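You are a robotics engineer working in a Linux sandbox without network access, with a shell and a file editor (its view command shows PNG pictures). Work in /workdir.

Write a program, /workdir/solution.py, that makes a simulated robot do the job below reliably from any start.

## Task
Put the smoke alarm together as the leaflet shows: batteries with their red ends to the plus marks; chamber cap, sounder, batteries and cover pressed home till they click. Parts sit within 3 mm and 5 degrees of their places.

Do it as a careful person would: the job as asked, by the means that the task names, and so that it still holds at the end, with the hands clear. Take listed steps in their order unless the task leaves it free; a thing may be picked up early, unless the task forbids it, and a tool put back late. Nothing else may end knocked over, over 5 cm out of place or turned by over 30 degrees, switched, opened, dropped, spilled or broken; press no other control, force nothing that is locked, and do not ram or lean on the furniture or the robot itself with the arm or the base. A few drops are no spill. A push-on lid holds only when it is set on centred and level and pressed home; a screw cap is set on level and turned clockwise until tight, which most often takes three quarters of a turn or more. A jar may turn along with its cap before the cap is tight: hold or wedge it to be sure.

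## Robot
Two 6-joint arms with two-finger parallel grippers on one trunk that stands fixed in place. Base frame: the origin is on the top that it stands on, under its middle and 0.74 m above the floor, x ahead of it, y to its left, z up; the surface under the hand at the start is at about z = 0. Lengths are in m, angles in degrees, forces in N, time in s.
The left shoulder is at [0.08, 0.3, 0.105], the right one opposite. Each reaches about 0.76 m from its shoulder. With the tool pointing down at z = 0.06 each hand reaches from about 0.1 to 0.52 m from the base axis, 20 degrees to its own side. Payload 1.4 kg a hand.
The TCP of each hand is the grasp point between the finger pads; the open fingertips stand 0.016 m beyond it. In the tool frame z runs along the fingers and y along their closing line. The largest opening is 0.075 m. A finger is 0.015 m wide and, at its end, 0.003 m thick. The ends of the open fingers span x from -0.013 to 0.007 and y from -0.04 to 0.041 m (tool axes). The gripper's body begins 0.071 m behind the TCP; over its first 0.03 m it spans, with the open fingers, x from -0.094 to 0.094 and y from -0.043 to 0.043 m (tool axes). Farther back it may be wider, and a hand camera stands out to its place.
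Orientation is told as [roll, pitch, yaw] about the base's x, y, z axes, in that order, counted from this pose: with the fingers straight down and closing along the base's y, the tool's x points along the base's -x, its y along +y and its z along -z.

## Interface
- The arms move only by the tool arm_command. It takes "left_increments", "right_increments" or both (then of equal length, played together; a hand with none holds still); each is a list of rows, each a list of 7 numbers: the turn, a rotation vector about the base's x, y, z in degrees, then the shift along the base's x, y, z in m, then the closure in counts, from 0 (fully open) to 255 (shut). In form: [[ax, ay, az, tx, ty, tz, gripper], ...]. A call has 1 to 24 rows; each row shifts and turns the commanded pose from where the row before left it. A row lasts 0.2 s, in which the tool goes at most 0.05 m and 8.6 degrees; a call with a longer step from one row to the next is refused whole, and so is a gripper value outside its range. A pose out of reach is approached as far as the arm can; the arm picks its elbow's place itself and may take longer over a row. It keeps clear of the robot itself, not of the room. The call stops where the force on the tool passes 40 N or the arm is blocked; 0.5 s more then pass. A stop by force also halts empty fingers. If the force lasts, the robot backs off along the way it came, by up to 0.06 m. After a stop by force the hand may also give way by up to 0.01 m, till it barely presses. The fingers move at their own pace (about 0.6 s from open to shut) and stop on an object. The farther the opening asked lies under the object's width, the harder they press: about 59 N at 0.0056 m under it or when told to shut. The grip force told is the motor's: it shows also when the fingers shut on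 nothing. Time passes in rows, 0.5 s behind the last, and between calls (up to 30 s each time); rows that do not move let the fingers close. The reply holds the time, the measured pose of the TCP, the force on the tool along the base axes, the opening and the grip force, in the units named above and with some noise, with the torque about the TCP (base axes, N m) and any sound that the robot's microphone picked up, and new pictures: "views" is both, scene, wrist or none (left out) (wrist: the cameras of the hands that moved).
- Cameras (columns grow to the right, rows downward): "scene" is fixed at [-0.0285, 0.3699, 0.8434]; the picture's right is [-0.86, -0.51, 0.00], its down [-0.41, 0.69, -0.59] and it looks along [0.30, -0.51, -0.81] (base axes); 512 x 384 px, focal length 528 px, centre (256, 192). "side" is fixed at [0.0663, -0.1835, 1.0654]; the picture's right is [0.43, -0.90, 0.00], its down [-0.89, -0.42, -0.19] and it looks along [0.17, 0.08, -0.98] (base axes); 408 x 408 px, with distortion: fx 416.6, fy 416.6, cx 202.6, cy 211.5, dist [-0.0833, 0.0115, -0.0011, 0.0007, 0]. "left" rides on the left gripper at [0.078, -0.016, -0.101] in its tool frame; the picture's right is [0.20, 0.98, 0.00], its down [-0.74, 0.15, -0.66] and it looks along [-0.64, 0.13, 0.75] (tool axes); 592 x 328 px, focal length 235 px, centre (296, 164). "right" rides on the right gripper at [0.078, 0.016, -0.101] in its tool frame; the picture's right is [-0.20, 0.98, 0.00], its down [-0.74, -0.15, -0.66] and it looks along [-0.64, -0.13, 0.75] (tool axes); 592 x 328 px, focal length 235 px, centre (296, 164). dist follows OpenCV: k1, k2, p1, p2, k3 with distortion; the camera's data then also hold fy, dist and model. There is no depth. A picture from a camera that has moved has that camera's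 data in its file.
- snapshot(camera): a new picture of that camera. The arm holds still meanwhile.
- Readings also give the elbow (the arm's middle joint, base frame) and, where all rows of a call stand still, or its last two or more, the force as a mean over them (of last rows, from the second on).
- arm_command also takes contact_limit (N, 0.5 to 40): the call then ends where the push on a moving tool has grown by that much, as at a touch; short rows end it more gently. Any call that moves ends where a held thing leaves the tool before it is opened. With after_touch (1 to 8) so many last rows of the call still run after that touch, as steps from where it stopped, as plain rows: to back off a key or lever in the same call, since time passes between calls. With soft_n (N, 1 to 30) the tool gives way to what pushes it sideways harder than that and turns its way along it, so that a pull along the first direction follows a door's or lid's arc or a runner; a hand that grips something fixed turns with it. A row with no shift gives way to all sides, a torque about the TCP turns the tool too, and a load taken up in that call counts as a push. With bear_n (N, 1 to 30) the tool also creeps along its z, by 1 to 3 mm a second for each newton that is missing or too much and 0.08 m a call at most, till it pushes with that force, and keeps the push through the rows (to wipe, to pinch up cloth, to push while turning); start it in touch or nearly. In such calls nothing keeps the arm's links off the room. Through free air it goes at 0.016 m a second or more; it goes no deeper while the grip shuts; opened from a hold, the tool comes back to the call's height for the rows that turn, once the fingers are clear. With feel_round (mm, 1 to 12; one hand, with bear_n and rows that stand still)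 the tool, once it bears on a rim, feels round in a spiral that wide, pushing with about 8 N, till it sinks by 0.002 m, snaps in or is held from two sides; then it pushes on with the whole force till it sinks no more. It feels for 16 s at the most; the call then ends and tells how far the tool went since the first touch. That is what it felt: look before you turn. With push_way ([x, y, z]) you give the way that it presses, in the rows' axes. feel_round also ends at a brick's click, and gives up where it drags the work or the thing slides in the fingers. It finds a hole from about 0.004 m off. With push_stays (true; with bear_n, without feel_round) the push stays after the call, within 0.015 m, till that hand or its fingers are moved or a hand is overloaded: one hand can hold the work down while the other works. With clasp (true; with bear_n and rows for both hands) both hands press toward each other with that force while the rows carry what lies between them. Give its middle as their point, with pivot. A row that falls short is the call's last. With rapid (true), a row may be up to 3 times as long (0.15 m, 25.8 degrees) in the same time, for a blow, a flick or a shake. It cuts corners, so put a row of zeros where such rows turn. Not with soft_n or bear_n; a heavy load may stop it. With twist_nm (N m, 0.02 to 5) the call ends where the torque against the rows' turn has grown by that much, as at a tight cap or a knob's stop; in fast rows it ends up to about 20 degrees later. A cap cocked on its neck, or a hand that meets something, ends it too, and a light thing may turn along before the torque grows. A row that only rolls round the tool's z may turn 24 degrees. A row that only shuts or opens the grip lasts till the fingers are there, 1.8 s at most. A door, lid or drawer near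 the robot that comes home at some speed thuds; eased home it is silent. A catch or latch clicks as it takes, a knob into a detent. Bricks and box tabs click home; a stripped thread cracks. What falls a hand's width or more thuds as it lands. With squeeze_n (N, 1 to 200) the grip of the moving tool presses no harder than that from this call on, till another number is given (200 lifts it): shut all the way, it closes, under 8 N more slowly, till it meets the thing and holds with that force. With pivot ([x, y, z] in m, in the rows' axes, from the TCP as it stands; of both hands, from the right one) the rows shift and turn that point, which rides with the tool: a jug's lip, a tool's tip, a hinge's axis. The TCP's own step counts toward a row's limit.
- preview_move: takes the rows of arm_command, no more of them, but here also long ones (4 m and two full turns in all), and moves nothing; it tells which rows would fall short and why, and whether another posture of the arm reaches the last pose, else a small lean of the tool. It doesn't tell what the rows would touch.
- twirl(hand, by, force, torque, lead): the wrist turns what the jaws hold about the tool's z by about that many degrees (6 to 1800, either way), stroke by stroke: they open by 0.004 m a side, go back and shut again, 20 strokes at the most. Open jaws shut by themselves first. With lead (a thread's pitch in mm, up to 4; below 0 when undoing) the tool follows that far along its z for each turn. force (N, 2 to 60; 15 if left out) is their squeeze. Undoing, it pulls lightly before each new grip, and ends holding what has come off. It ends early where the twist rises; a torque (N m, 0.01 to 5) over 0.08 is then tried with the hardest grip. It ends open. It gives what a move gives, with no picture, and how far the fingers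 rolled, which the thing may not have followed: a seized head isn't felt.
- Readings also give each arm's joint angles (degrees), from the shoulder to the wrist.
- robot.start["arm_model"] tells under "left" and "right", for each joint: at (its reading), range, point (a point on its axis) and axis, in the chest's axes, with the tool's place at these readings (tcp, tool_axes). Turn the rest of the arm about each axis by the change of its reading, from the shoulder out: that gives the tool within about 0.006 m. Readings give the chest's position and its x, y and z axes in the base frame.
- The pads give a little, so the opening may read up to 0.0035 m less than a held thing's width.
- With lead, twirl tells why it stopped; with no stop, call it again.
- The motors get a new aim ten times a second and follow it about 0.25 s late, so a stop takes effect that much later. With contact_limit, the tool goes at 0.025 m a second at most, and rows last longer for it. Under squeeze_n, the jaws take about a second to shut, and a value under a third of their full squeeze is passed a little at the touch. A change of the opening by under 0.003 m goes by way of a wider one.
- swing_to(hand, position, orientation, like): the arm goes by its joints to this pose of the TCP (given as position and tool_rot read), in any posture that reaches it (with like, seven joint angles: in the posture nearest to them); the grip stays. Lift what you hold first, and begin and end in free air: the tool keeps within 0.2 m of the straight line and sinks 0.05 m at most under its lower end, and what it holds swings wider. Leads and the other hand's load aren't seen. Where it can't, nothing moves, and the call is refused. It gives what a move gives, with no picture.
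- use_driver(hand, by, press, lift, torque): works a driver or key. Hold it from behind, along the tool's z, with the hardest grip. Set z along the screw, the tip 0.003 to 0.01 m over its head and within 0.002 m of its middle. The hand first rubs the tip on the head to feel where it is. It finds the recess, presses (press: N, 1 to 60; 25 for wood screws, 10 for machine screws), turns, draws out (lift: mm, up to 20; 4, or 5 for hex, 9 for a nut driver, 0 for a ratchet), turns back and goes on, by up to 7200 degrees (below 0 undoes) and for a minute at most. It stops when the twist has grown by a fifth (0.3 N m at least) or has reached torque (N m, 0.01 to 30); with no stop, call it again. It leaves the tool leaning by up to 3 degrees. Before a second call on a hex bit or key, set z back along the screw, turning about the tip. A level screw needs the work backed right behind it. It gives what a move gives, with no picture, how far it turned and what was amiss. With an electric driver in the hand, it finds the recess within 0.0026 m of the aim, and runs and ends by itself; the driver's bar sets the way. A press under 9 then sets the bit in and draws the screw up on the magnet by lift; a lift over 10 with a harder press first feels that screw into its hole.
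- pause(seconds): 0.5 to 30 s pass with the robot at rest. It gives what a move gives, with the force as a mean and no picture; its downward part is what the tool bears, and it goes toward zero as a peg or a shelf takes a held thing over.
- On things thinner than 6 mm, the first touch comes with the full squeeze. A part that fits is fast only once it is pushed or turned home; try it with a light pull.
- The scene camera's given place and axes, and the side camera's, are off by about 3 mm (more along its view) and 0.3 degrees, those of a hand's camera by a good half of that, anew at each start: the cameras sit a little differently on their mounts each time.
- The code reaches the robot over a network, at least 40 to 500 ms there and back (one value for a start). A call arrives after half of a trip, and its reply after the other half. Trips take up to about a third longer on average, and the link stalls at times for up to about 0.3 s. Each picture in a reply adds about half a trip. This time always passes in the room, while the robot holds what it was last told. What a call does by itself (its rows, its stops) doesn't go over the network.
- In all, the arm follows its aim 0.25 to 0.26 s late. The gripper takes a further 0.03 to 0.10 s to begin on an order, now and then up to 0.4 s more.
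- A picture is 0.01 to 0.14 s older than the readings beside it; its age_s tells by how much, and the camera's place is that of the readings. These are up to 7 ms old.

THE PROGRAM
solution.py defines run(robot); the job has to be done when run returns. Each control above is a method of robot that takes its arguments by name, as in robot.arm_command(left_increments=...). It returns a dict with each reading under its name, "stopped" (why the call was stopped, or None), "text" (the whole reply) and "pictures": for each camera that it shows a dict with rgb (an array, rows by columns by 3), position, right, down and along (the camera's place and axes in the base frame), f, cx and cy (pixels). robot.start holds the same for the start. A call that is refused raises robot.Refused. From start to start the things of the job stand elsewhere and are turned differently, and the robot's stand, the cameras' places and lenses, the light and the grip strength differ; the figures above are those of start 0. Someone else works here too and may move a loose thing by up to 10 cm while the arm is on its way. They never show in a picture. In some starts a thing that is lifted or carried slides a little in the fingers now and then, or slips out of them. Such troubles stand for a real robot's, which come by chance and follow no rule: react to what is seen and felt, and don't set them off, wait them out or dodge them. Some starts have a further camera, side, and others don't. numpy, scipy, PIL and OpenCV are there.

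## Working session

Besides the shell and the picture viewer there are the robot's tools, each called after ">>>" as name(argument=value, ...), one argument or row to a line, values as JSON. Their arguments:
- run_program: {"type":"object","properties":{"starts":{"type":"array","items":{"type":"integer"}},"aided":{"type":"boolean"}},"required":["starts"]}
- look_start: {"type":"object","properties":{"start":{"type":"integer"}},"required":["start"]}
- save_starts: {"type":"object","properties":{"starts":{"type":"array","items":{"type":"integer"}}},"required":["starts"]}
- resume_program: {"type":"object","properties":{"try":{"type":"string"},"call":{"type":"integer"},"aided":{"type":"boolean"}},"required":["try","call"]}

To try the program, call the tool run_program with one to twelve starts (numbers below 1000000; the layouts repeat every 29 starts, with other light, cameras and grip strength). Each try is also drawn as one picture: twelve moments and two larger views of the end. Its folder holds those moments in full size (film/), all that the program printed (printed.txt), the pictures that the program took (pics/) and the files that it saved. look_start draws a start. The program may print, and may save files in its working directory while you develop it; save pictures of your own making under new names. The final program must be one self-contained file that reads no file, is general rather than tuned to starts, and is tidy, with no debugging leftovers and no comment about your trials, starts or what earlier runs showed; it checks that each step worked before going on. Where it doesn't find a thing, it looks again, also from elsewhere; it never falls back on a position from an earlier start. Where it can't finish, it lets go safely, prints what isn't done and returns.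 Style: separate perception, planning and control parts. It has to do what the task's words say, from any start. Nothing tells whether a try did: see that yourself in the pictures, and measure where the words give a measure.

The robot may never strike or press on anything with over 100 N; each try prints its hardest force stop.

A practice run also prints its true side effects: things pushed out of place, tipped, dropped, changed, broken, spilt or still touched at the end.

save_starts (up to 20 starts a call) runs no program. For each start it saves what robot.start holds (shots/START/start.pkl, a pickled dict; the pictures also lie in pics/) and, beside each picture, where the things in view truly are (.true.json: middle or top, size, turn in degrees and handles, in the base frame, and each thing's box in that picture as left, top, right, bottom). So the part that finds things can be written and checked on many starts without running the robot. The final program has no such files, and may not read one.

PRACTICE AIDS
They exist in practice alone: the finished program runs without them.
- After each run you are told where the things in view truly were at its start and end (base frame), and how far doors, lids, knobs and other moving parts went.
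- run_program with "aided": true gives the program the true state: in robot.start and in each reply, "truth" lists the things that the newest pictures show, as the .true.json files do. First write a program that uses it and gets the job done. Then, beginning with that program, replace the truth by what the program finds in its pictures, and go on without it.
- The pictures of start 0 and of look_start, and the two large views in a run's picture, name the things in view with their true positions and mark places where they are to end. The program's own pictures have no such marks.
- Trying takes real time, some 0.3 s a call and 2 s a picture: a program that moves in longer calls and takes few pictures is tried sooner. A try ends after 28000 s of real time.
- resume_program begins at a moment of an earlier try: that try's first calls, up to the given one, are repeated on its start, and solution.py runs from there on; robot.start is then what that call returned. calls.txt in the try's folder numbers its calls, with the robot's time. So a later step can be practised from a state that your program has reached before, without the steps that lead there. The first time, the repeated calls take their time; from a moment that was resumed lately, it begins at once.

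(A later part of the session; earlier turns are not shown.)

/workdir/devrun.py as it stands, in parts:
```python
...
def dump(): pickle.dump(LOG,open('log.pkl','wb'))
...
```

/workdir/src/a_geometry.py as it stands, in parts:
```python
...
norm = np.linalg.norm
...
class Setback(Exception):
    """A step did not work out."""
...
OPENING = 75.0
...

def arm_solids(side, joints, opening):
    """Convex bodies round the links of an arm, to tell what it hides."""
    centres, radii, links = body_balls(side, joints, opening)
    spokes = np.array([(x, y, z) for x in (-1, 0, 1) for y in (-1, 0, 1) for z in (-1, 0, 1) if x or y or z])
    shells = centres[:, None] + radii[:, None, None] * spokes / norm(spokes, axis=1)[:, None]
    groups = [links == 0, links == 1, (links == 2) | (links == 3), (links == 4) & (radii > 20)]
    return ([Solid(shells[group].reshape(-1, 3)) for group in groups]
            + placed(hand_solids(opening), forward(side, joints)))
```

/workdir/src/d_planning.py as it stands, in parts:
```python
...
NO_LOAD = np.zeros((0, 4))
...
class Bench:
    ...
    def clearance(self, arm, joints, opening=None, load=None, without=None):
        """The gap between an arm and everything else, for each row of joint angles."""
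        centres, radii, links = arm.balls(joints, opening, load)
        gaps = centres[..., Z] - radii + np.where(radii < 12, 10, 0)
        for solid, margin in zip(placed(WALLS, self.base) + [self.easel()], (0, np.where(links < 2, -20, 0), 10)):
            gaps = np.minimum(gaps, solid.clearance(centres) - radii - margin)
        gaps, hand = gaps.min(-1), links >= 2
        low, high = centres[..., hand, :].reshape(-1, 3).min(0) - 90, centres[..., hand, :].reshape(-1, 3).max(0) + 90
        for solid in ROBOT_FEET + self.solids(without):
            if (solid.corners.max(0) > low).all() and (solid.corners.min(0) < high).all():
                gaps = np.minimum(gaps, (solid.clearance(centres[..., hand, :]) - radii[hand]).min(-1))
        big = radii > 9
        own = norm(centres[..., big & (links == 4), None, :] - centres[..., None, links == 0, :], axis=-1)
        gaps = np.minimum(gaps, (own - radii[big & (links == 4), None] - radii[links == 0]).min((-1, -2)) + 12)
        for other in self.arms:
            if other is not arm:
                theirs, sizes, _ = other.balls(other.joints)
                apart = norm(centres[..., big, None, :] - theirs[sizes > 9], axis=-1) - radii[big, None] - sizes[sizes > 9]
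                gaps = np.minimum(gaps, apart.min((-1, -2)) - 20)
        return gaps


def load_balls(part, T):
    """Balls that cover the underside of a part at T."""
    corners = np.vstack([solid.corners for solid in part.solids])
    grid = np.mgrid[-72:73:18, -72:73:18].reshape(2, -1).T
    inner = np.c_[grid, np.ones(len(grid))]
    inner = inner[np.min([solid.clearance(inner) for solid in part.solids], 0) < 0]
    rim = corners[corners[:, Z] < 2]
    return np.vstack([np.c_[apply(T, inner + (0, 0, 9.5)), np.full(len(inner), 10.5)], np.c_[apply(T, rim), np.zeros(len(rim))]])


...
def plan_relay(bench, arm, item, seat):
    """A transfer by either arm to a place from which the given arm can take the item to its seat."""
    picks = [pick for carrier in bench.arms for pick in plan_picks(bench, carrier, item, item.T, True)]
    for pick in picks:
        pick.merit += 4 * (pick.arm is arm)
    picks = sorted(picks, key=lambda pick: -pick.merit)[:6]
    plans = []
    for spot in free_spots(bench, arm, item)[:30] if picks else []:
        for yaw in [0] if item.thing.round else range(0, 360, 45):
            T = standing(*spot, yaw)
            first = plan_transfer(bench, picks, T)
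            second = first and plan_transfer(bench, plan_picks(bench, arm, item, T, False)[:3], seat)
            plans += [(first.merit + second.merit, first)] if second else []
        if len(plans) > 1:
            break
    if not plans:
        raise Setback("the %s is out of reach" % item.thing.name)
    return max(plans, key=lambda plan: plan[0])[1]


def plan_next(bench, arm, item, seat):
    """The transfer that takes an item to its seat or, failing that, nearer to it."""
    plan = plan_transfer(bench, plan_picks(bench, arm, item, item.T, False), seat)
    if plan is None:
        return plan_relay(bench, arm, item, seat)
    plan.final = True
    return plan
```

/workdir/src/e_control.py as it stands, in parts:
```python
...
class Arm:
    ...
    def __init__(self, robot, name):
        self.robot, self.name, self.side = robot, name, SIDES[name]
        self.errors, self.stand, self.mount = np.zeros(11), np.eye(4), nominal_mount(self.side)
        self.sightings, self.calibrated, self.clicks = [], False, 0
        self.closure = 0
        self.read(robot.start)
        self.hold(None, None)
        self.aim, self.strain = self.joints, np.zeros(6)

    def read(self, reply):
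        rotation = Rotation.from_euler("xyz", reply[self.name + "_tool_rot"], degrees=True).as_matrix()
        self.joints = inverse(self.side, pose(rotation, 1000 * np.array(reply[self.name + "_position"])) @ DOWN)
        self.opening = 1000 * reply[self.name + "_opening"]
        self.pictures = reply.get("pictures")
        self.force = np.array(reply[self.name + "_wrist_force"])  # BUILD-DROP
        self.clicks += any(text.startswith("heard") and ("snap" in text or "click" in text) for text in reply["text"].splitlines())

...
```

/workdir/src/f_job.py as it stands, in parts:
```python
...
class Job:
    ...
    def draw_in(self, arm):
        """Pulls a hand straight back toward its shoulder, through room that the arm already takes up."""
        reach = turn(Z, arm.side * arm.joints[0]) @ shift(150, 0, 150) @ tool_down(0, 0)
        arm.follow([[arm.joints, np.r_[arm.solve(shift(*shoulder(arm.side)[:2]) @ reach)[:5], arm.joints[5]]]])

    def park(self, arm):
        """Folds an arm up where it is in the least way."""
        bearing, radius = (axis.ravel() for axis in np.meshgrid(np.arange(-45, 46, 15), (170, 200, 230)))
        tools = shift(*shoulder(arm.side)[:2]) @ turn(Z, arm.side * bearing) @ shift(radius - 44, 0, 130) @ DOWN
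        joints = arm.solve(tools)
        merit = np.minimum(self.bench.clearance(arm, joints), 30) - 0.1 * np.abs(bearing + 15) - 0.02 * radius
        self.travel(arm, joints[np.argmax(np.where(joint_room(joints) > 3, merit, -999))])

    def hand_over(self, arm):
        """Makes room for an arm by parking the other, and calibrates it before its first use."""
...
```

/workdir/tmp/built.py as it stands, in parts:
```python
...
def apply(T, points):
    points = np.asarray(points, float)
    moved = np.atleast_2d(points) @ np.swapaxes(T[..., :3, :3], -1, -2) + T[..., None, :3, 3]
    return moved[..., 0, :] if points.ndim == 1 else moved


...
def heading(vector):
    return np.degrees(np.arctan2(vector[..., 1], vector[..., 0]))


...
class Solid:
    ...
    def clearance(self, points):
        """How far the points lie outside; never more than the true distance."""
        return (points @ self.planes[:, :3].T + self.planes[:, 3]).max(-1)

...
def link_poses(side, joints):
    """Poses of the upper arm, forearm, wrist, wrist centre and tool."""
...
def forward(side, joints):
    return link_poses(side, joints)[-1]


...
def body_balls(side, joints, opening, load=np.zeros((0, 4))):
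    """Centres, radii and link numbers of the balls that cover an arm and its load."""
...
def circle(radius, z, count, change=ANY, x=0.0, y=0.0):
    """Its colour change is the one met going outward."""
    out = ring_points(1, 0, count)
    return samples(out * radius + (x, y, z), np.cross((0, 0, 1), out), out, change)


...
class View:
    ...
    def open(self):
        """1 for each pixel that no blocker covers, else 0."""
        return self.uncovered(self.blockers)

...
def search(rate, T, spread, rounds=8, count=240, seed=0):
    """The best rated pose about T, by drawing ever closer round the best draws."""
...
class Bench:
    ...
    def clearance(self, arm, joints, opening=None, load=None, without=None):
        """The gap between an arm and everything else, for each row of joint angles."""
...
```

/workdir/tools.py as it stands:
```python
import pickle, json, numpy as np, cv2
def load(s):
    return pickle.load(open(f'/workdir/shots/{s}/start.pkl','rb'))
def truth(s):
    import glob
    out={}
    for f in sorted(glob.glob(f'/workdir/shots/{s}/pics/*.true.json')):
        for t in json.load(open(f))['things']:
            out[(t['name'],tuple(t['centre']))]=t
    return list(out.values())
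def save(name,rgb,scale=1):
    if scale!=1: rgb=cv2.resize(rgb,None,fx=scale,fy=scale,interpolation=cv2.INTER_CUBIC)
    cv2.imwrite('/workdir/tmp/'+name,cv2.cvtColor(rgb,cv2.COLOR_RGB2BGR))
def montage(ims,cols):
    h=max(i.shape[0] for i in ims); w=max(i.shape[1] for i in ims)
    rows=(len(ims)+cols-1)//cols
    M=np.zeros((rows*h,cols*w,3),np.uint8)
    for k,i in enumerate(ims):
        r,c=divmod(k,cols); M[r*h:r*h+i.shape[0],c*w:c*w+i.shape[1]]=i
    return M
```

```bash
cd /workdir; cat > p0.py <<'EOF'
from dv import *
import re,collections
D=pickle.load(open('runs/021_start12/probe.pkl','rb'))
free=[];bnd=[]
for side,Q,r in D:
    if r.startswith('every'): free+=[(side,q) for q in Q[-6:]];continue
    m=re.search(r"\(row (\d+): the arm would meet the robot's body; short by ([\d.]+) m and ([\d.]+) deg",r)
    if not m: print(r[:150]);continue
    k=int(m[1]);P=forward(side,Q[k-1:k+1]);s=gap(P[0],P[1]);f=np.clip(1-1000*float(m[2])/norm(s[:3]),0,1)
    bnd.append((side,Q[k-1]+f*(Q[k]-Q[k-1])));free+=[(side,q) for q in Q[max(0,k-4):k]]
pickle.dump((free,bnd),open('tmp/body.pkl','wb'))
print(len(free),len(bnd))
rows=[]
for side,q in bnd:
    c,r,l=body_balls(side,q,75);h=l>=2
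    g=np.array([s.clearance(c[h])-r[h] for s in ROBOT_FEET]);i,j=np.unravel_index(g.argmin(),g.shape)
    T=forward(side,q)
    rows.append((g.min(),i,j,side,*T[:3,3],heading(-T[:3,0]*1),*c[h][j],r[h][j]))
rows=np.array(rows);print(np.percentile(rows[:,0],[0,5,25,50,75,95,100]))
for i in range(6):
    m=rows[:,1]==i
    if m.any(): print(i,m.sum(),np.percentile(rows[m,0],[0,5,25,50,75,95,100]))
np.set_printoptions(precision=0)
print(rows[np.argsort(-rows[:,0])][:40])
EOF
python3 p0.py
```

```text
2766 327
[-26.4  -18.16  -7.93  -0.09  14.9   42.52  56.95]
0 96 [-18.04 -13.    -9.17  -6.6   -0.95  14.05  47.44]
1 151 [-26.4  -20.7  -11.08  -1.69   3.42  11.99  30.42]
2 58 [10.99 14.94 18.27 21.57 34.01 46.19 56.95]
3 3 [14.57 16.79 25.64 36.72 39.8  42.27 42.88]
4 17 [ 2.43  7.39 16.81 21.51 26.69 43.57 49.79]
5 2 [16.2  17.23 21.37 26.54 31.71 35.85 36.88]
[[  57.    2.   32.    1.  151. -217.   92.   46.  153. -214.  177.   26.]
 [  50.    4.   31.   -1.  133.  214.  101.  -48.  100.  190.  186.   26.]
 [  50.    2.   38.    1.  135. -196.   71.   87.  126. -224.  185.   25.]
 [  47.    0.   36.    1.  131. -180.   71.  114.   60. -119.  141.   26.]
 [  47.    2.   16.    1.   84. -169.   75.   18.  116. -210.  128.   15.]
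 [  46.    2.   18.    1.  131. -210.   76.   84.   91. -213.   63.    2.]
 [  46.    2.   37.    1.   71. -166.  111.   81.   37. -279.  186.   30.]
 [  46.    0.   36.    1.   62. -177.   75.   50.   87.  -85.  142.   26.]
 [  45.    2.   38.    1.  150. -229.   64.   54.  136. -234.  180.   25.]
 [  45.    2.   16.    1.   37. -210.  109.  101.   85. -199.  165.   15.]
 [  44.    0.   30.    1.   54. -170.   73.   61.   31. -111.  129.   15.]
 [  44.    2.   29.    1.   88. -197.   99.   95.   38. -199.  155.   15.]
 [  44.    2.   37.    1.  133. -181.   85.   79.   98. -272.  184.   30.]
 [  44.    2.   33.    1.  140. -198.   68.  106.   97. -192.  152.   26.]
 [  44.    2.   33.    1.  139. -226.   84.   67.  108. -196.  168.   26.]
 [  43.    3.    6.    1.   95. -157.   60.   14.  100. -196.   47.    2.]
 [  43.    2.   37.    1.  122. -176.   70.  105.  127. -258.  183.   30.]
 [  42.    4.   33.   -1.   88.  151.   74.   14.   81.  190.  160.   26.]
 [  40.    2.   17.    1.   42. -146.   66.  -11.   79. -203.  116.   15.]
 [  39.    2.   16.    1.   54. -199.  109.   88.  102. -212.  164.   15.]
 [  37.    5.   19.   -1.  120.  171.   54.   19.  104.  207.   41.    2.]
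 [  37.    3.   19.    1.  117. -192.   54.   67.   79. -182.   41.    2.]
 [  35.    4.   31.   -1.  119.  166.   67. -143.  105.  205.  151.   26.]
 [  34.    2.   37.    1.  105. -172.  105.   63.   36. -272.  174.   30.]
 [  33.    2.   33.    1.  121. -169.   62.  125.   97. -204.  146.   26.]
 [  32.    4.   17.   -1.   26.  163.   76.  158.   36.  213.  144.   15.]
 [  30.    0.   36.    1.  122. -177.   75.  118.   42. -109.  126.   26.]
 [  30.    1.    1.    1.  119. -177.   76.  151.   36.  -61.  217.   40.]
 [  30.    2.    5.    1.   63. -219.   80.   78.  100. -236.   68.    2.]
 [  30.    2.   29.    1.  126. -221.   82.   86.   77. -213.  138.   15.]
 [  30.    2.   31.    1.  114. -170.   74.  -32.  107. -213.  158.   26.]
 [  27.    4.   20.   -1.  135.  232.  116.    1.  128.  271.  110.    3.]
 [  25.    2.   27.    1.  149. -260.  111.   67.  110. -239.  143.   10.]
 [  24.    2.   31.    1.   69. -172.   76.   27.   76. -213.  160.   26.]
 [  24.    2.    9.    1.  133. -226.  130.  -10.  122. -264.  132.    4.]
 [  23.    4.   29.   -1.   47.  171.   75.  -25.   64.  218.  131.   15.]
 [  23.    2.   11.    1.   86. -195.  112.   12.   94. -235.  128.    6.]
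 [  23.    2.   24.    1.   94. -216.  121.  101.   54. -227.  137.    6.]
 [  22.    2.   14.    1.  101. -198.  110.    1.  105. -243.  142.   10.]
 [  22.    0.   30.   -1.   74.  132.   36.  166.   31.   92.   97.   15.]]
```

```bash
cd /workdir; cat > p1.py <<'EOF'
from dv import *
free,bnd=pickle.load(open('tmp/body.pkl','rb'))
def feats(side,q):
    c,r,l=body_balls(side,q,75);h=l>=2
    g=[(s.clearance(c[h])-r[h]) for s in ROBOT_FEET]
    big=r>9
    own=norm(c[big&(l==4),None]-c[None,l==0],axis=-1)-r[big&(l==4),None]-r[l==0]
    k=2 if side==1 else 4
    return [g[0].min(),g[1].min(),g[k].min(),own.min()+12,g[0].argmin(),g[1].argmin(),g[k].argmin(),np.flatnonzero(big&(l==4))[own.min(1).argmin()]-10,own.min(0).argmin(),*q]
B=np.array([feats(*b) for b in bnd]);F=np.array([feats(*b) for b in free])
m=B[:,:4].min(1);print('bnd',np.percentile(m,[0,5,25,50,75,95,100]));print('free',np.percentile(F[:,:4].min(1),[0,1,5,25,50]))
for i in range(4):
    k=B[:,:4].argmin(1)==i;print(i,k.sum(),np.percentile(m[k],[0,5,25,50,75,95,100]) if k.any() else '', 'free min',np.percentile(F[:,i],[0,.3,1,3]))
np.set_printoptions(precision=0)
print(B[np.argsort(-m)][:45])
EOF
python3 p1.py
```

```text
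bnd [-26.4  -18.16  -8.85  -1.74   6.6   24.16  48.32]
free [-33.52 -21.8  -10.15   6.82  21.18]
0 94 [-18.04 -13.    -9.21  -6.65  -1.34  10.5   43.54] free min [-18.04 -12.24  -8.83  -3.29]
1 149 [-26.4  -20.77 -11.09  -1.74   3.16  11.24  16.46] free min [-33.52 -26.8  -21.8  -13.39]
2 7 [18.4  18.58 19.23 20.84 22.51 25.76 26.69] free min [ 2.61  8.35 14.44 18.65]
3 77 [-16.73 -10.04  -0.97  11.82  17.42  33.93  48.32] free min [-16.47 -10.47  -6.31  -1.59]
[[  71.   93.   60.   48.   29.   18.   16.   16.    0.   54.   -8.  132.   69.   80.   39.]
 [  44.   67.   57.   44.   31.    5.   33.   33.    0.   69.  -17.  143.   54.   91.   59.]
 [  46.   75.   50.   37.   36.   30.    5.   37.    1.   74.  -12.  131.   74.   85.   23.]
 [  69.   96.   47.   36.   29.   18.   16.   14.    0.   57.  -14.  132.   73.   81.   38.]
 [  65.   46.   42.   36.   31.   37.   33.   29.    0.   67.  -27.  136.   70.   94.   80.]
 [  47.   80.   53.   33.   36.   36.   38.   37.    1.   78.  -13.  131.   71.   96.  -35.]
 [  30.   43.   55.   34.   36.    1.   18.   37.    2.   87.   -3.  127.   76.  102.  -29.]
 [  42.   59.   32.   30.   29.   29.   17.   17.    0.   89.  -23.  134.   81.   65. -116.]
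 [  44.   60.   46.   29.   30.   36.   37.   37.    1.   84.  -22.  134.   68.   90.   24.]
 [  43.   46.   40.   28.   29.   37.   17.   17.    0.   72.  -27.  140.   68.   82.   83.]
 [  76.  112.   33.   28.   35.   36.   33.   29.    0.   65.  -31.  140.   63.   77.  -60.]
 [  70.  107.   35.   27.   36.   36.   31.   16.    0.   68.  -29.  138.   67.   77.  -75.]
 [  82.  109.   38.   27.   37.   37.   29.   29.    0.   37.  -18.  139.   66.   79.   55.]
 [ 139.  176.   27.   29.   37.   37.   20.   27.    0.   24.  -23.  127.   84.   86.   25.]
 [  70.  104.   44.   27.   36.   36.   33.   37.    1.   68.  -19.  135.   69.   94.  -37.]
 [  43.   30.   32.   25.   34.    1.   29.   29.    0.   96.  -20.  136.   72.  103.  -54.]
 [  92.   92.   30.   24.   38.   37.   31.   17.    0.   43.  -28.  138.   71.   84.   75.]
 [ 136.  144.   24.   30.   37.   37.    9.   14.    0.   33.  -33.  126.   84.   93.   43.]
 [  22.   37.   50.   41.   30.    1.   34.   34.    0.   93.  -22.  142.   62.   83. -101.]
 [ 121.  131.   22.   22.   29.   37.   11.   14.    0.   40.  -27.  129.   83.   85.   44.]
 [  70.   90.   21.   22.    5.    5.   30.   30.    0.  143.  -36.  138.   77.  104.  -92.]
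 [ 109.  117.   21.   23.   29.   37.    9.   14.    0.   60.  -38.  128.   84.  101.   60.]
 [  93.  122.   23.   21.   29.   37.   11.   14.    0.   54.  -27.  129.   82.   86.   41.]
 [  55.   52.   19.   22.   34.    1.   36.   36.    0.  101.  -32.  140.   73.  110.  -89.]
 [ 104.  131.   21.   19.   36.   36.   24.   27.    0.   66.  -33.  130.   81.   89.  -40.]
 [ 134.  171.   19.   20.   34.   34.    7.   37.    2.   45.  -43.  129.   84.   82.  -36.]
 [ 109.  122.   22.   19.   29.   37.   14.   14.    0.   46.  -28.  130.   82.   87.   45.]
 [ 120.  138.   18.   21.   37.   37.    9.   14.    0.   48.  -41.  130.   83.   99.   47.]
 [  61.   82.   24.   18.   30.   29.   31.   16.    0.   85.  -35.  139.   69.  102.   57.]
 [  78.  101.   20.   17.   36.    1.   20.   27.    0.   74.  -15.  130.   84.  102.  -30.]
 [  58.   86.   43.   17.   36.   36.   37.   37.    1.   73.  -20.  134.   67.   90.  -31.]
 [ 127.  169.   18.   17.   34.   34.   11.   14.    0.   41.  -44.  132.   82.   75.  -56.]
 [  51.   73.   23.   16.   17.   16.   29.   29.    0.   88.  -32.  138.   70.   97.   63.]
 [  22.   16.   45.   33.    4.    1.   37.   37.    1.   89.    4.  131.   68.  104.  -30.]
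 [ 133.  167.   19.   16.   37.   37.    5.   14.    0.   27.  -23.  131.   82.   85.   27.]
 [  66.   56.   22.   16.   35.    1.   18.   27.    0.   88.  -19.  131.   82.   99.  -31.]
 [  95.   83.   18.   16.   29.   37.   15.   15.    0.   52.  -35.  135.   82.   80.   78.]
 [ 159.  199.   18.   15.   37.   37.    5.   14.    0.    6.  -18.  132.   80.   84.   22.]
 [  77.  109.   22.   15.   16.   14.   27.   27.    0.   59.  -21.  132.   80.   82.   38.]
 [ 103.  108.   22.   15.   34.   34.   11.   37.    2.   79.  -33.  131.   81.   89.  -30.]
 [  73.  100.   22.   15.   30.   29.   14.   14.    0.   66.  -23.  132.   79.   84.   38.]
 [  14.   14.  234.  199.   17.   34.   31.   31.    2.   86.   20.  102.   59.   96.  -79.]
 [ 125.  152.   19.   14.   37.   18.    5.   16.    0.   23.   -9.  138.   72.   78.   29.]
 [ 120.  140.   17.   14.   34.   36.   24.   27.    0.   60.  -44.  133.   80.   75.  -54.]
 [ 116.  154.   15.   14.   36.   36.   24.   27.    0.   59.  -26.  131.   84.  100.  -43.]]
```

```bash
cd /workdir; cat > p2.py <<'EOF'
from dv import *
import re
D=pickle.load(open('runs/021_start12/probe.pkl','rb'))
fs=[];rows=[]
for side,Q,r in D:
    m=re.search(r"\(row (\d+): the arm would meet the robot's body; short by ([\d.]+) m and ([\d.]+) deg",r)
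    if not m: continue
    k=int(m[1]);P=forward(side,Q[k-1:k+1]);s=gap(P[0],P[1]);fs.append((1-1000*float(m[2])/norm(s[:3]),norm(s[:3])))
fs=np.array(fs);print(np.histogram(fs[:,0],np.arange(-.5,1.3,.1)),np.percentile(fs[:,1],[5,50,95]))
free,bnd=pickle.load(open('tmp/body.pkl','rb'))
# pictures of boundary positions of a few tool points in robot frame
im=np.full((900,1500,3),255,np.uint8)
for k,p in enumerate([(0,0,0),(-44,0,-100),(-44,0,-166),(78,16,-101),(-94,0,-80),(0,0,-80)]):
    ox,oy=(k%3)*500,(k//3)*450
    for data,col in ((free,(200,200,200)),(bnd,(255,0,0))):
        for side,q in data:
            c=apply(forward(side,q),np.array(p)*(1,side,1))*(1,side,1)
            cv2.circle(im,(int(ox+150-c[1]),int(oy+300-c[0])),2,col,-1)
    cv2.circle(im,(ox+150,oy+300),42,(0,0,255),1);cv2.circle(im,(ox+450,oy+240),44,(0,0,255),1);cv2.putText(im,str(p),(ox+10,oy+20),0,.6,(0,0,0))
save('a.png',im)
EOF
rm -f tmp/a.png; python3 p2.py
```

```text
(array([ 3,  4,  7, 14, 36, 42, 35, 35, 41, 23, 29, 27, 21,  8,  0,  0,  0]), array([-0.5, -0.4, -0.3, -0.2, -0.1, -0. ,  0.1,  0.2,  0.3,  0.4,  0.5,  0.6,  0.7,  0.8,  0.9,  1. ,  1.1,  1.2])) [ 4.53 15.82 26.05]
```

View /workdir/tmp/a.png

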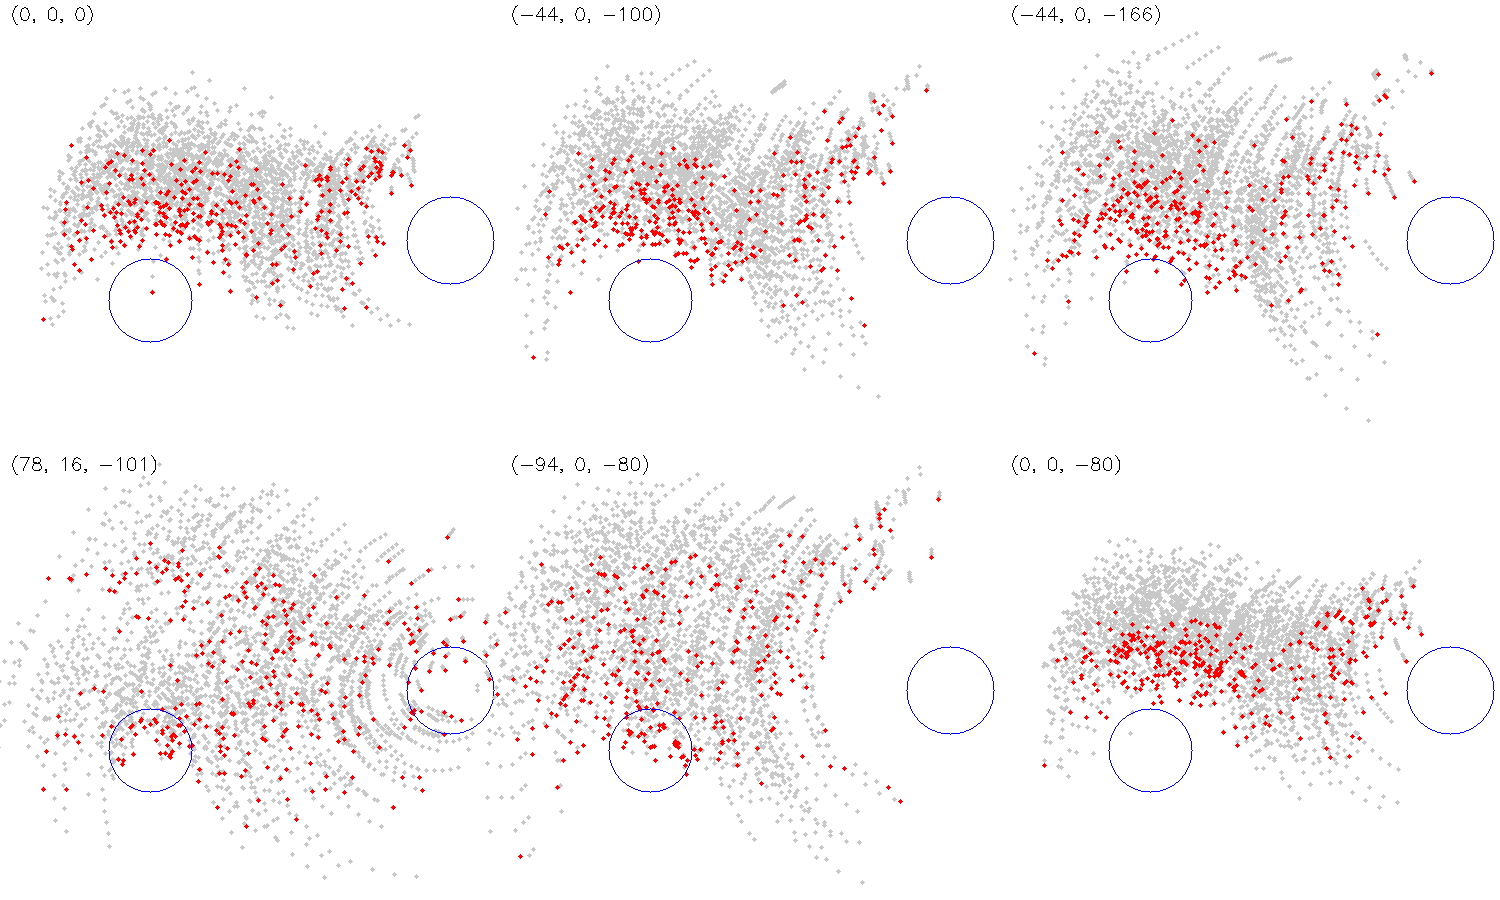

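```bash
cd /workdir; cat > p2.py <<'EOF'
from dv import *
import re
D=pickle.load(open('runs/021_start12/probe.pkl','rb'))
free=[];blk=[]
for side,Q,r in D:
    if r.startswith('every'): free+=[(side,q) for q in Q[-10:]];continue
    k=int(re.search(r"\(row (\d+):",r)[1]);blk.append((side,Q[k]));free+=[(side,q) for q in Q[max(0,k-6):k]]
pickle.dump((free,blk),open('tmp/body.pkl','wb'))
def mast(side,q):
    c,r,l=body_balls(side,q,75);h=l>=2
    return min((s.clearance(c[h])-r[h]).min() for s in ROBOT_FEET[:2])
im=np.full((900,1500,3),255,np.uint8)
F=[(q,mast(s,q)) for s,q in free];B=[(q,mast(s,q)) for s,q in blk]
for k,(i,j) in enumerate([(2,3),(1,2),(1,3),(5,2),(0,2),(4,2)]):
    ox,oy=(k%3)*500,(k//3)*450
    lo=np.array([0,-60,100,20,55,-120.]);hi=np.array([170,30,165,95,125,120.])
    for data,col in ((F,(200,200,200)),(B,(255,0,0))):
        for q,m in data:
            if m<22: continue
            u=(q-lo)/(hi-lo);cv2.circle(im,(int(ox+20+460*u[i]),int(oy+430-400*u[j])),2,col,-1)
    cv2.putText(im,'x=J%d y=J%d'%(i+1,j+1),(ox+10,oy+20),0,.6,(0,0,0))
save('a.png',im)
EOF
rm -f tmp/a.png; python3 p2.py
```

```text
(no output)
```

View /workdir/tmp/a.png

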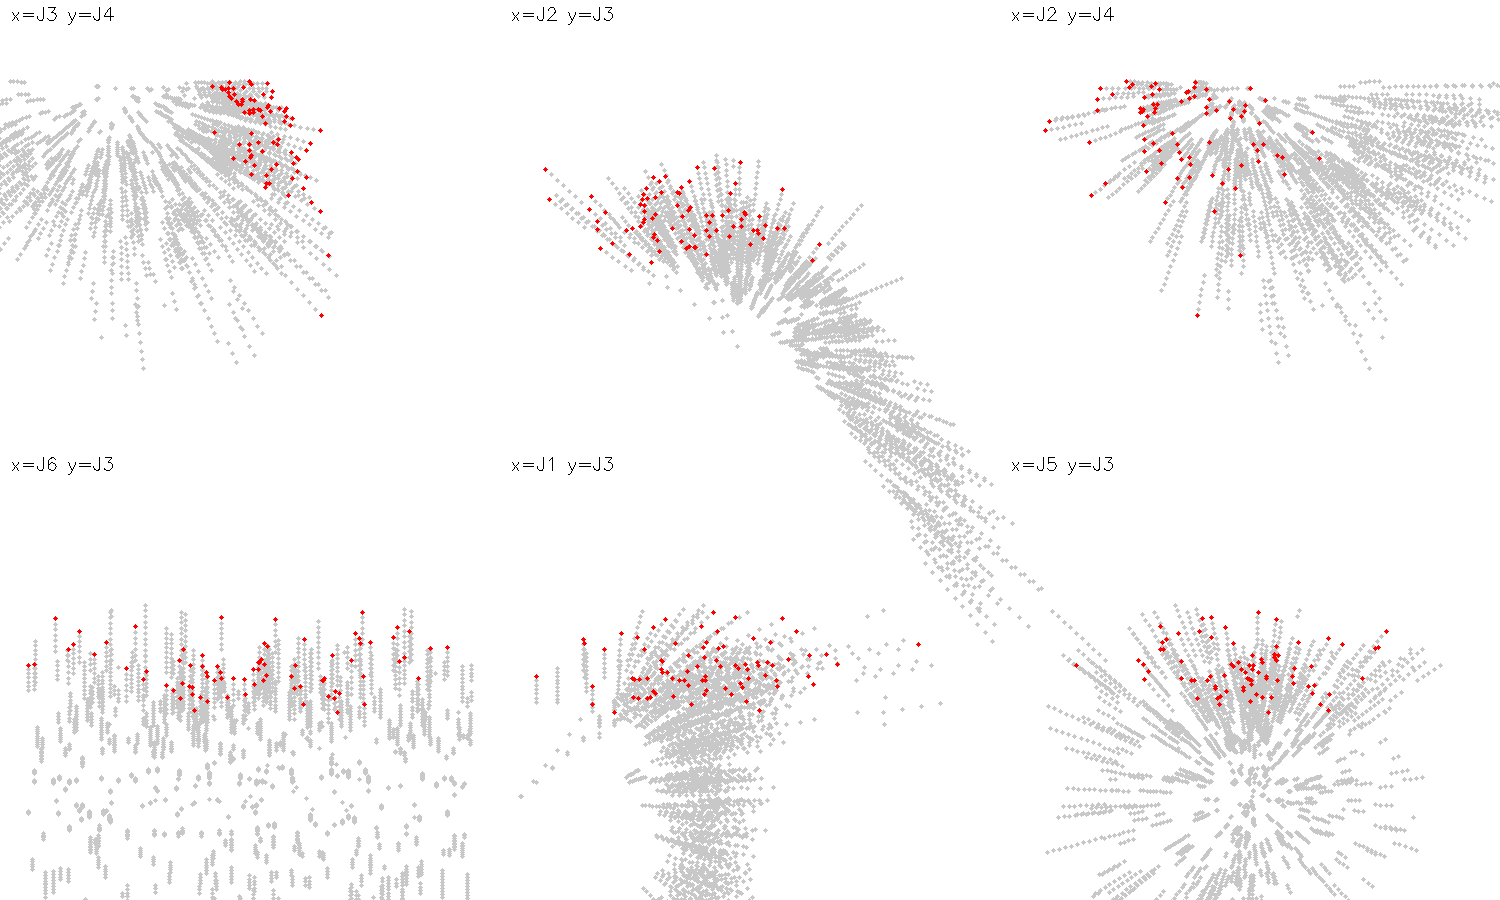

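```bash
cd /workdir; cat > p3.py <<'EOF'
from dv import *
from scipy.optimize import minimize
free,blk=pickle.load(open('tmp/body.pkl','rb'))
M=np.diag([1,-1,1,1.])
Q=np.array([q for s,q in free+blk]);S=np.array([s for s,q in free+blk]);Y_=np.r_[np.ones(len(free)),-np.ones(len(blk))]
up,fo,wr,ce,to=link_poses(1,Q)   # left arm = mirror of right with the same joint values
def seg(P,a,b):
    d=b-a;t=np.clip(((P-a)*d).sum(-1)/(d*d).sum(-1),0,1);return norm(P-a-t[...,None]*d,axis=-1)
def gaps(p,K):
    H=p[:4*K].reshape(K,4);o=p[4*K:];P=apply(to,H[:,:3]);r=H[:,3]
    g=[seg(P,np.array([o[0],0,-50]),np.array([o[0],0,o[1]]))-o[2],seg(P,np.array([o[3],0,60]),np.array([o[4],0,600]))-o[5],
       seg(P,np.array([60,-300,-50]),np.array([60,-300,o[6]]))-o[7],
       seg(P,apply(up,np.array([o[8],0,o[10]]))[:,None],apply(up,np.array([o[9],0,264]))[:,None])-45]
    return np.array(g)-r
W=np.where(Y_>0,1,4.)
def res(p,K,p0):
    g=gaps(p,K);m=-2*np.log(np.exp(-g/2).sum((0,2)))
    return np.r_[np.sqrt(W*np.logaddexp(0,-Y_*m/2.5)),(p-p0)/40]
H=[(0,40,0,10),(0,-40,0,10),(-10,45,-70,26),(-10,-45,-70,26),(-70,40,-85,26),(-70,-40,-85,26),(82,16,-112,30),(-44,0,-166,40),(-44,0,-110,40)]
p0=np.r_[np.ravel(H),0,30,55,0,-220,42,100,44,0,0,0.]
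K=len(H);p=least_squares(res,p0,args=(K,p0),max_nfev=60).x
g=gaps(p,K);m=g.min((0,2));print(p[:4*K].reshape(K,4).round(),p[4*K:].round())
print('blocked',np.percentile(m[Y_<0],[5,50,90,95,99,100]),'free',np.percentile(m[Y_>0],[0,.5,1,3,5]))
import collections
print(collections.Counter(tuple(map(int,np.unravel_index(g[:,i].argmin(),(4,K)))) for i in np.flatnonzero(Y_<0)).most_common())
for s in (-1,1): print(s,np.percentile(m[(Y_<0)&(S==s)],[50,90,100]))
EOF
time python3 p3.py
```

```text
[[  19.   45.   12.    4.]
 [  21.  -53.    3.    2.]
 [ -11.   29.  -26.   41.]
 [ -19. -114.  -68.   -5.]
 [ -72.   40.  -66.   39.]
 [ -64.  -32.  -94.   57.]
 [  90.   20. -106.   23.]
 [ -81.  -31. -200.   50.]
 [ -44.   -0. -110.   40.]] [ -11.   42.   45.   15. -233.   14.  -21.  116.  -12.  -56.    6.]
blocked [-20.38  -6.6    1.26   2.97   6.79   9.19] free [-34.31  -8.38  -5.33  -0.89   1.2 ]
[((1, 4), 56), ((0, 2), 38), ((1, 5), 30), ((1, 6), 27), ((1, 2), 20), ((2, 0), 17), ((0, 4), 16), ((0, 0), 16), ((3, 1), 14), ((2, 1), 14), ((3, 2), 13), ((3, 6), 13), ((1, 7), 12), ((3, 3), 9), ((0, 1), 7), ((3, 0), 6), ((2, 2), 5), ((0, 6), 4), ((1, 1), 4), ((1, 0), 3), ((3, 4), 2), ((0, 5), 1)]
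-1 [-6.58  0.82  5.92]
1 [-6.61  1.23  9.19]
real	1m37.840s
user	1m31.060s
sys	0m12.493s
```

```bash
cd /workdir; cat > p3.py <<'EOF'
from dv import *
import sys
free,blk=pickle.load(open('tmp/body.pkl','rb'))
free=free[::2]+free[1::2][:0]
Q=np.array([q for s,q in free+blk]);S=np.array([s for s,q in free+blk]);Y_=np.r_[np.ones(len(free)),-np.ones(len(blk))]
up,fo,wr,ce,to=link_poses(1,Q)
def seg(P,a,b):
    d=b-a;t=np.clip(((P-a)*d).sum(-1)/(d*d).sum(-1),0,1);return norm(P-a-t[...,None]*d,axis=-1)
NP=4
def gaps(p):
    H=p[:4*K].reshape(K,4);H=np.vstack([H,H[:NP]*(1,-1,1,1)]);o=p[4*K:];P=apply(to,H[:,:3]);r=H[:,3]
    P=np.concatenate([P,apply(wr,o[11:14][None])],1);r=np.r_[r,o[14]]
    g=[seg(P,np.array([o[0],0,-50]),np.array([o[0],0,o[1]]))-o[2],seg(P,np.array([o[3],0,60]),np.array([o[4],0,600]))-o[5],
       seg(P,np.array([60,-300,-50]),np.array([60,-300,o[6]]))-o[7],
       seg(P,apply(up,np.array([o[8],0,o[10]]))[:,None],apply(up,np.array([o[9],0,264]))[:,None])-45]
    return np.array(g)-r
W=np.where(Y_>0,1,2.)
def res(p,p0):
    g=gaps(p);m=-1.5*np.log(np.exp(-g/1.5).sum((0,2)))
    return np.r_[np.sqrt(W*np.logaddexp(0,-Y_*m/2.5)),(p-p0)/25]
rng=np.random.default_rng(int(sys.argv[1]))
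for trial in range(3):
    H=[(5,42,8,12),(-10,45,-30,25),(-10,60,-70,26),(-70,50,-75,30),(82,16,-112,30),(-44,0,-166,40),(-44,0,-110,45)]
    p0=np.r_[np.ravel(H),0,30,55,0,-220,30,60,60,0,0,0.,75,0,-70,40]
    K=len(H);s=least_squares(res,p0+rng.normal(0,8,len(p0)),args=(p0,),max_nfev=50);p=s.x
    g=gaps(p);m=g.min((0,2));print(s.cost,'\n',p[:4*K].reshape(K,4).round(),p[4*K:].round())
    print('blocked',np.percentile(m[Y_<0],[5,50,90,95,99,100]),'free',np.percentile(m[Y_>0],[0,.5,1,3,5]))
    import collections
    print(collections.Counter(tuple(map(int,np.unravel_index(g[:,i].argmin(),g[:,i].shape))) for i in np.flatnonzero(Y_<0)).most_common())
EOF
export OMP_NUM_THREADS=1 OPENBLAS_NUM_THREADS=1; python3 p3.py 0 > tmp/o0 & python3 p3.py 1 > tmp/o1; wait; cat tmp/o0 tmp/o1
```

```text
157.84322923696374 
 [[  14.   47.   -6.    5.]
 [ -33.   39.  -17.   20.]
 [ -13.   54.  -69.   18.]
 [ -64.   37.  -76.   42.]
 [  82.   20. -114.   23.]
 [ -49.    0. -166.   45.]
 [ -44.    0. -110.   45.]] [  -3.   34.   54.   25. -217.   18.  -13.  120.   -3.  -35.   10.   77.   33.  -69.   22.]
blocked [-26.03 -10.87  -1.03   2.22   6.74  14.23] free [-24.81  -5.15  -2.66   0.93   2.88]
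[((1, 3), 69), ((1, 4), 32), ((0, 0), 27), ((1, 10), 25), ((2, 7), 22), ((1, 11), 19), ((3, 4), 18), ((1, 0), 17), ((0, 1), 17), ((3, 7), 14), ((2, 0), 13), ((3, 0), 11), ((1, 1), 9), ((0, 7), 6), ((1, 7), 5), ((0, 3), 4), ((3, 1), 3), ((2, 1), 3), ((1, 2), 3), ((2, 8), 3), ((3, 8), 2), ((3, 3), 2), ((1, 5), 1), ((0, 4), 1), ((0, 8), 1)]
161.16803547931335 
 [[   2.   42.   -5.   -2.]
 [ -34.   36.  -22.   23.]
 [  12.   46.  -10.    7.]
 [ -68.   42.  -76.   35.]
 [  81.   20. -116.   22.]
 [ -44.    0. -166.   40.]
 [ -51.    4.  -98.   56.]] [  -3.   36.   54.   26. -225.   20.  -10.  120.   -1.  -31.   14.   78.   33.  -70.   20.]
blocked [-25.2  -10.77  -0.87   2.29   6.59  13.65] free [-24.77  -5.    -2.7    1.     3.03]
[((1, 3), 59), ((1, 4), 31), ((0, 2), 26), ((2, 9), 22), ((1, 2), 22), ((1, 6), 22), ((3, 4), 18), ((1, 11), 17), ((1, 10), 15), ((0, 1), 15), ((3, 9), 14), ((1, 1), 13), ((2, 2), 13), ((3, 2), 11), ((0, 9), 6), ((1, 9), 5), ((3, 1), 3), ((2, 1), 3), ((2, 8), 3), ((3, 8), 2), ((0, 3), 2), ((3, 3), 2), ((0, 10), 1), ((0, 4), 1), ((0, 8), 1)]
156.27703335343193 
 [[  16.   49.   -2.    2.]
 [ -33.   40.  -15.   19.]
 [  -7.   48.  -58.   24.]
 [ -65.   36.  -74.   43.]
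 [  84.   20. -112.   23.]
 [ -44.    0. -166.   40.]
 [ -49.   -0. -110.   50.]] [  -5.   44.   52.   29. -211.   14.  -13.  119.   -5.  -36.    5.   78.   30.  -69.   24.]
blocked [-25.82 -10.67  -0.72   1.85   6.49  14.87] free [-24.66  -5.97  -2.42   1.05   3.09]
[((1, 3), 58), ((1, 4), 28), ((0, 0), 27), ((1, 10), 25), ((2, 7), 21), ((3, 4), 20), ((0, 3), 17), ((1, 11), 16), ((0, 1), 16), ((3, 7), 13), ((2, 0), 12), ((1, 2), 12), ((3, 0), 11), ((0, 7), 9), ((0, 2), 7), ((1, 1), 6), ((1, 0), 4), ((0, 4), 4), ((3, 1), 3), ((2, 1), 3), ((1, 7), 3), ((2, 8), 3), ((1, 6), 2), ((3, 8), 2), ((3, 3), 2), ((0, 10), 1), ((3, 2), 1), ((0, 8), 1)]
156.2772441100996 
 [[  16.   49.   -2.    2.]
 [ -33.   40.  -15.   19.]
 [  -7.   48.  -58.   24.]
 [ -65.   36.  -74.   43.]
 [  84.   20. -112.   23.]
 [ -44.    0. -166.   40.]
 [ -49.   -0. -110.   50.]] [  -5.   44.   52.   29. -211.   14.  -13.  119.   -5.  -36.    5.   78.   30.  -69.   24.]
blocked [-25.84 -10.67  -0.72   1.85   6.49  14.86] free [-24.66  -5.97  -2.42   1.04   3.1 ]
[((1, 3), 58), ((1, 4), 28), ((0, 0), 27), ((1, 10), 25), ((2, 7), 21), ((3, 4), 20), ((0, 3), 17), ((1, 11), 16), ((0, 1), 16), ((3, 7), 13), ((1, 2), 13), ((2, 0), 12), ((3, 0), 11), ((0, 7), 9), ((0, 2), 6), ((1, 1), 6), ((1, 0), 4), ((0, 4), 4), ((3, 1), 3), ((2, 1), 3), ((1, 7), 3), ((2, 8), 3), ((1, 6), 2), ((3, 8), 2), ((3, 3), 2), ((0, 10), 1), ((3, 2), 1), ((0, 8), 1)]
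200.1406492052529 
 [[   6.   39.   14.  -11.]
 [  -2.   38.  -21.    0.]
 [  -2.   60.  -76.   14.]
 [ -59.   36.  -88.   38.]
 [  81.   21. -102.    8.]
 [ -44.    0. -166.   40.]
 [ -44.    3. -100.   54.]] [ -10.   20.   78.   33. -221.   24.   60.   60.   18.  -46.   -6.   46.    6.  -56.   52.]
blocked [-30.19 -10.57  -0.68   4.63  20.62  27.23] free [-10.01  -4.61  -2.96   0.48   2.48]
[((1, 3), 80), ((1, 2), 32), ((1, 4), 26), ((1, 11), 25), ((0, 0), 22), ((3, 4), 22), ((1, 6), 17), ((3, 9), 16), ((3, 8), 15), ((1, 10), 15), ((3, 1), 10), ((0, 7), 10), ((3, 2), 9), ((3, 7), 5), ((0, 4), 4), ((3, 0), 4), ((3, 3), 4), ((1, 0), 3), ((3, 10), 3), ((1, 9), 2), ((1, 7), 2), ((3, 6), 1)]
204.80934820375333 
 [[  10.   44.   14.   -9.]
 [  14.   67.  -66.   11.]
 [ -30.   62.  -72.   26.]
 [ -68.   36.  -78.   40.]
 [  84.   22. -108.   18.]
 [ -44.    0. -166.   40.]
 [ -44.    0. -110.   45.]] [ -12.   22.   71.   27. -226.   17.   85.   74.    3.  -40.  -16.   47.    7.  -61.   61.]
blocked [-26.79 -10.35  -0.16   5.87  19.66  24.39] free [-9.58 -4.7  -2.9   0.49  2.34]
[((1, 3), 57), ((1, 2), 30), ((1, 4), 28), ((1, 11), 27), ((1, 1), 27), ((3, 4), 23), ((1, 10), 21), ((0, 0), 16), ((2, 7), 11), ((0, 7), 9), ((3, 7), 9), ((3, 9), 7), ((2, 8), 7), ((0, 3), 6), ((2, 0), 6), ((3, 2), 6), ((0, 2), 5), ((0, 4), 4), ((3, 0), 4), ((3, 1), 4), ((3, 8), 4), ((2, 1), 3), ((1, 0), 2), ((2, 9), 2), ((1, 8), 2), ((1, 7), 2), ((3, 3), 2), ((2, 4), 1), ((1, 9), 1), ((0, 1), 1)]
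```

```bash
cd /workdir; python3 - <<'EOF'
import re
p='src/a_geometry.py';s=open(p).read()
s=s.replace('''def arm_solids(side''','''def axis_distance(points, start, end):
    way = np.subtract(end, start)
    share = np.clip(((points - start) * way).sum(-1) / (way * way).sum(-1), 0, 1)
    return norm(points - start - share[..., None] * way, axis=-1)


# The robot does not let these balls round its right hand enter these capsules round its body.
GUARDED_HAND = np.array([(84, 20, -112, 23), (-49, 0, -110, 50)] + [(x, k * y, z, radius) for k in (-1, 1) for x, y, z, radius in (
    (16, 49, -2, 2), (-33, 40, -15, 19), (-7, 48, -58, 24), (-65, 36, -74, 43))])
GUARDED_BODY = (((-5, 0, 0), (-5, 0, 44), 52), ((29, 0, 60), (-211, 0, 600), 14), ((60, -300, -50), (60, -300, -13), 119))


def guard_room(joints):
    """How far a posture is from being refused as too near the robot's own body; the same for both arms."""
    upper, _, wrist, _, tool = link_poses(1, joints)
    centres = np.concatenate([apply(tool, GUARDED_HAND[:, :3]), apply(wrist, [(78, 30, -69)])], -2)
    capsules = GUARDED_BODY + ((apply(upper, [(-5, 0, 5)]), apply(upper, [(-36, 0, 264)]), 45),)
    gaps = np.min([axis_distance(centres, start, end) - radius for start, end, radius in capsules], 0)
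    return (gaps - np.r_[GUARDED_HAND[:, 3], 24]).min(-1)


def arm_solids(side''')
open(p,'w').write(s)
p='src/d_planning.py';s=open(p).read()
old=s[s.index("        gaps, hand = gaps.min(-1), links >= 2"):s.index("def load_balls")]
new='''        gaps, hand, big = np.minimum(gaps.min(-1), 2 * guard_room(joints) - 3), links >= 2, radii > 11
        low, high = centres[..., hand, :].reshape(-1, 3).min(0) - 90, centres[..., hand, :].reshape(-1, 3).max(0) + 90
        for solids, balls in ((ROBOT_FEET, ~big), (self.solids(without), hand)):
            for solid in solids:
                if (solid.corners.max(0) > low).all() and (solid.corners.min(0) < high).all():
                    gaps = np.minimum(gaps, (solid.clearance(centres[..., balls, :]) - radii[balls]).min(-1))
        other = next(other for other in self.arms if other is not arm)
        theirs, sizes, _ = other.balls(other.home, OPENING, NO_LOAD)
        apart = norm(centres[..., radii > 9, None, :] - theirs[sizes > 9], axis=-1) - radii[radii > 9, None] - sizes[sizes > 9]
        return np.minimum(gaps, apart.min((-1, -2)) - 20)


'''
s=s.replace(old,new)
s=s.replace('''"""The gap between an arm and everything else, for each row of joint angles."""''','''"""The gap between an arm and everything else, with the other arm parked, for each row of joint angles."""''')
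s=s.replace('''    if not plans:
        raise Setback("the %s is out of reach" % item.thing.name)
    return max(plans, key=lambda plan: plan[0])[1]
''','''    return max(plans, key=lambda plan: plan[0])[1] if plans else None
''')
s=s.replace('''    if plan is None:
        return plan_relay(bench, arm, item, seat)
    plan.final = True
    return plan
''','''    if plan:
        plan.final = True
    if plan is None or plan.merit < 0:
        plan = plan_relay(bench, arm, item, seat) or plan
    if plan is None:
        raise Setback("the %s is out of reach" % item.thing.name)
    return plan
''')
open(p,'w').write(s)
p='src/e_control.py';s=open(p).read()
s=s.replace("self.aim, self.strain = self.joints, np.zeros(6)\n\n    def read","self.home, self.aim, self.strain = self.joints, self.joints, np.zeros(6)\n\n    def read")
open(p,'w').write(s)
p='src/f_job.py';s=open(p).read()
s=s.replace("arm.joints[5]]]])\n","arm.joints[5]]]])\n        arm.home = arm.joints\n")
s=s.replace("merit, -999))])\n","merit, -999))])\n        arm.home = arm.joints\n")
open(p,'w').write(s)
EOF
cat t3.py; cat > p4.py <<'EOF'
from dv import *
free,blk=pickle.load(open('tmp/body.pkl','rb'))
print(np.percentile(guard_room(np.array([q for s,q in blk])),[50,90,95,99]),np.percentile(guard_room(np.array([q for s,q in free])),[1,3,5]))
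print(guard_room(blk[0][1]))
EOF
python3 p4.py
```

```text
from devrun import *
B=pickle.load(open('tmp/boards.pkl','rb'))
class Rb: pass
def setup(s):
    r=Rb();r.start=load(s);job=Job(r);b=job.bench;b.base=B[s][0];from_truth(job,truth(s))
    if b.leaflet is None: b.leaflet=B[s][1]
    for a in b.arms: a.joints=a.solve(shift(*shoulder(a.side)[:2])@turn(Z,-15*a.side)@shift(150,0,130)@DOWN)
    return job,b,min(b.arms,key=lambda a:norm(shoulder(a.side)-b.base[:3,3]))
if __name__=='__main__':
  for s in range(29):
    job,b,a=setup(s)
    for part,host,place in STEPS:
        its=[i for i in b.items if i.thing is part and not i.fitted]
        if not its: print(s,'no',part.name);continue
        it=its[0];seat=b.seat(host,place)
        best={c.name:max(pick_ease(b,c,it,it.T,p)[0].max() for p in PITCHES) for c in b.arms}
        if max(best.values())==-np.inf:
            print(s,a.name,part.name,it.T[:3,3],'yaw',round(heading(it.T[:3,0])),'base',b.base[:2,3],'inbase',(inv(b.base)@it.T)[:2,3],[round(norm(it.T[:2,3]-shoulder(c.side)[:2])) for c in b.arms])
            for c in b.arms:
              for p in (-20,-10,0,10,20,30):
                tools=it.T@grips(part,p);J=np.array([c.solve(tools),leaning(c,shift(z=15)@tools,6),leaning(c,shift(z=CRUISE)@tools)]);room=joint_room(J)
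                ok=room.min(0)>0
                if ok.any():
                    g=b.clearance(c,J[:,ok],part.width+10,np.zeros((0,4)),it);k=g.min(0).argmax()
                    print('     ',c.name,p,'room',room[:,ok][:,k],'gap',g[:,k])
        it.T=seat;it.fitted=True
[-11.3   -0.92   1.91   6.56] [-9.28 -3.88 -1.56]
-6.669365370489899
```

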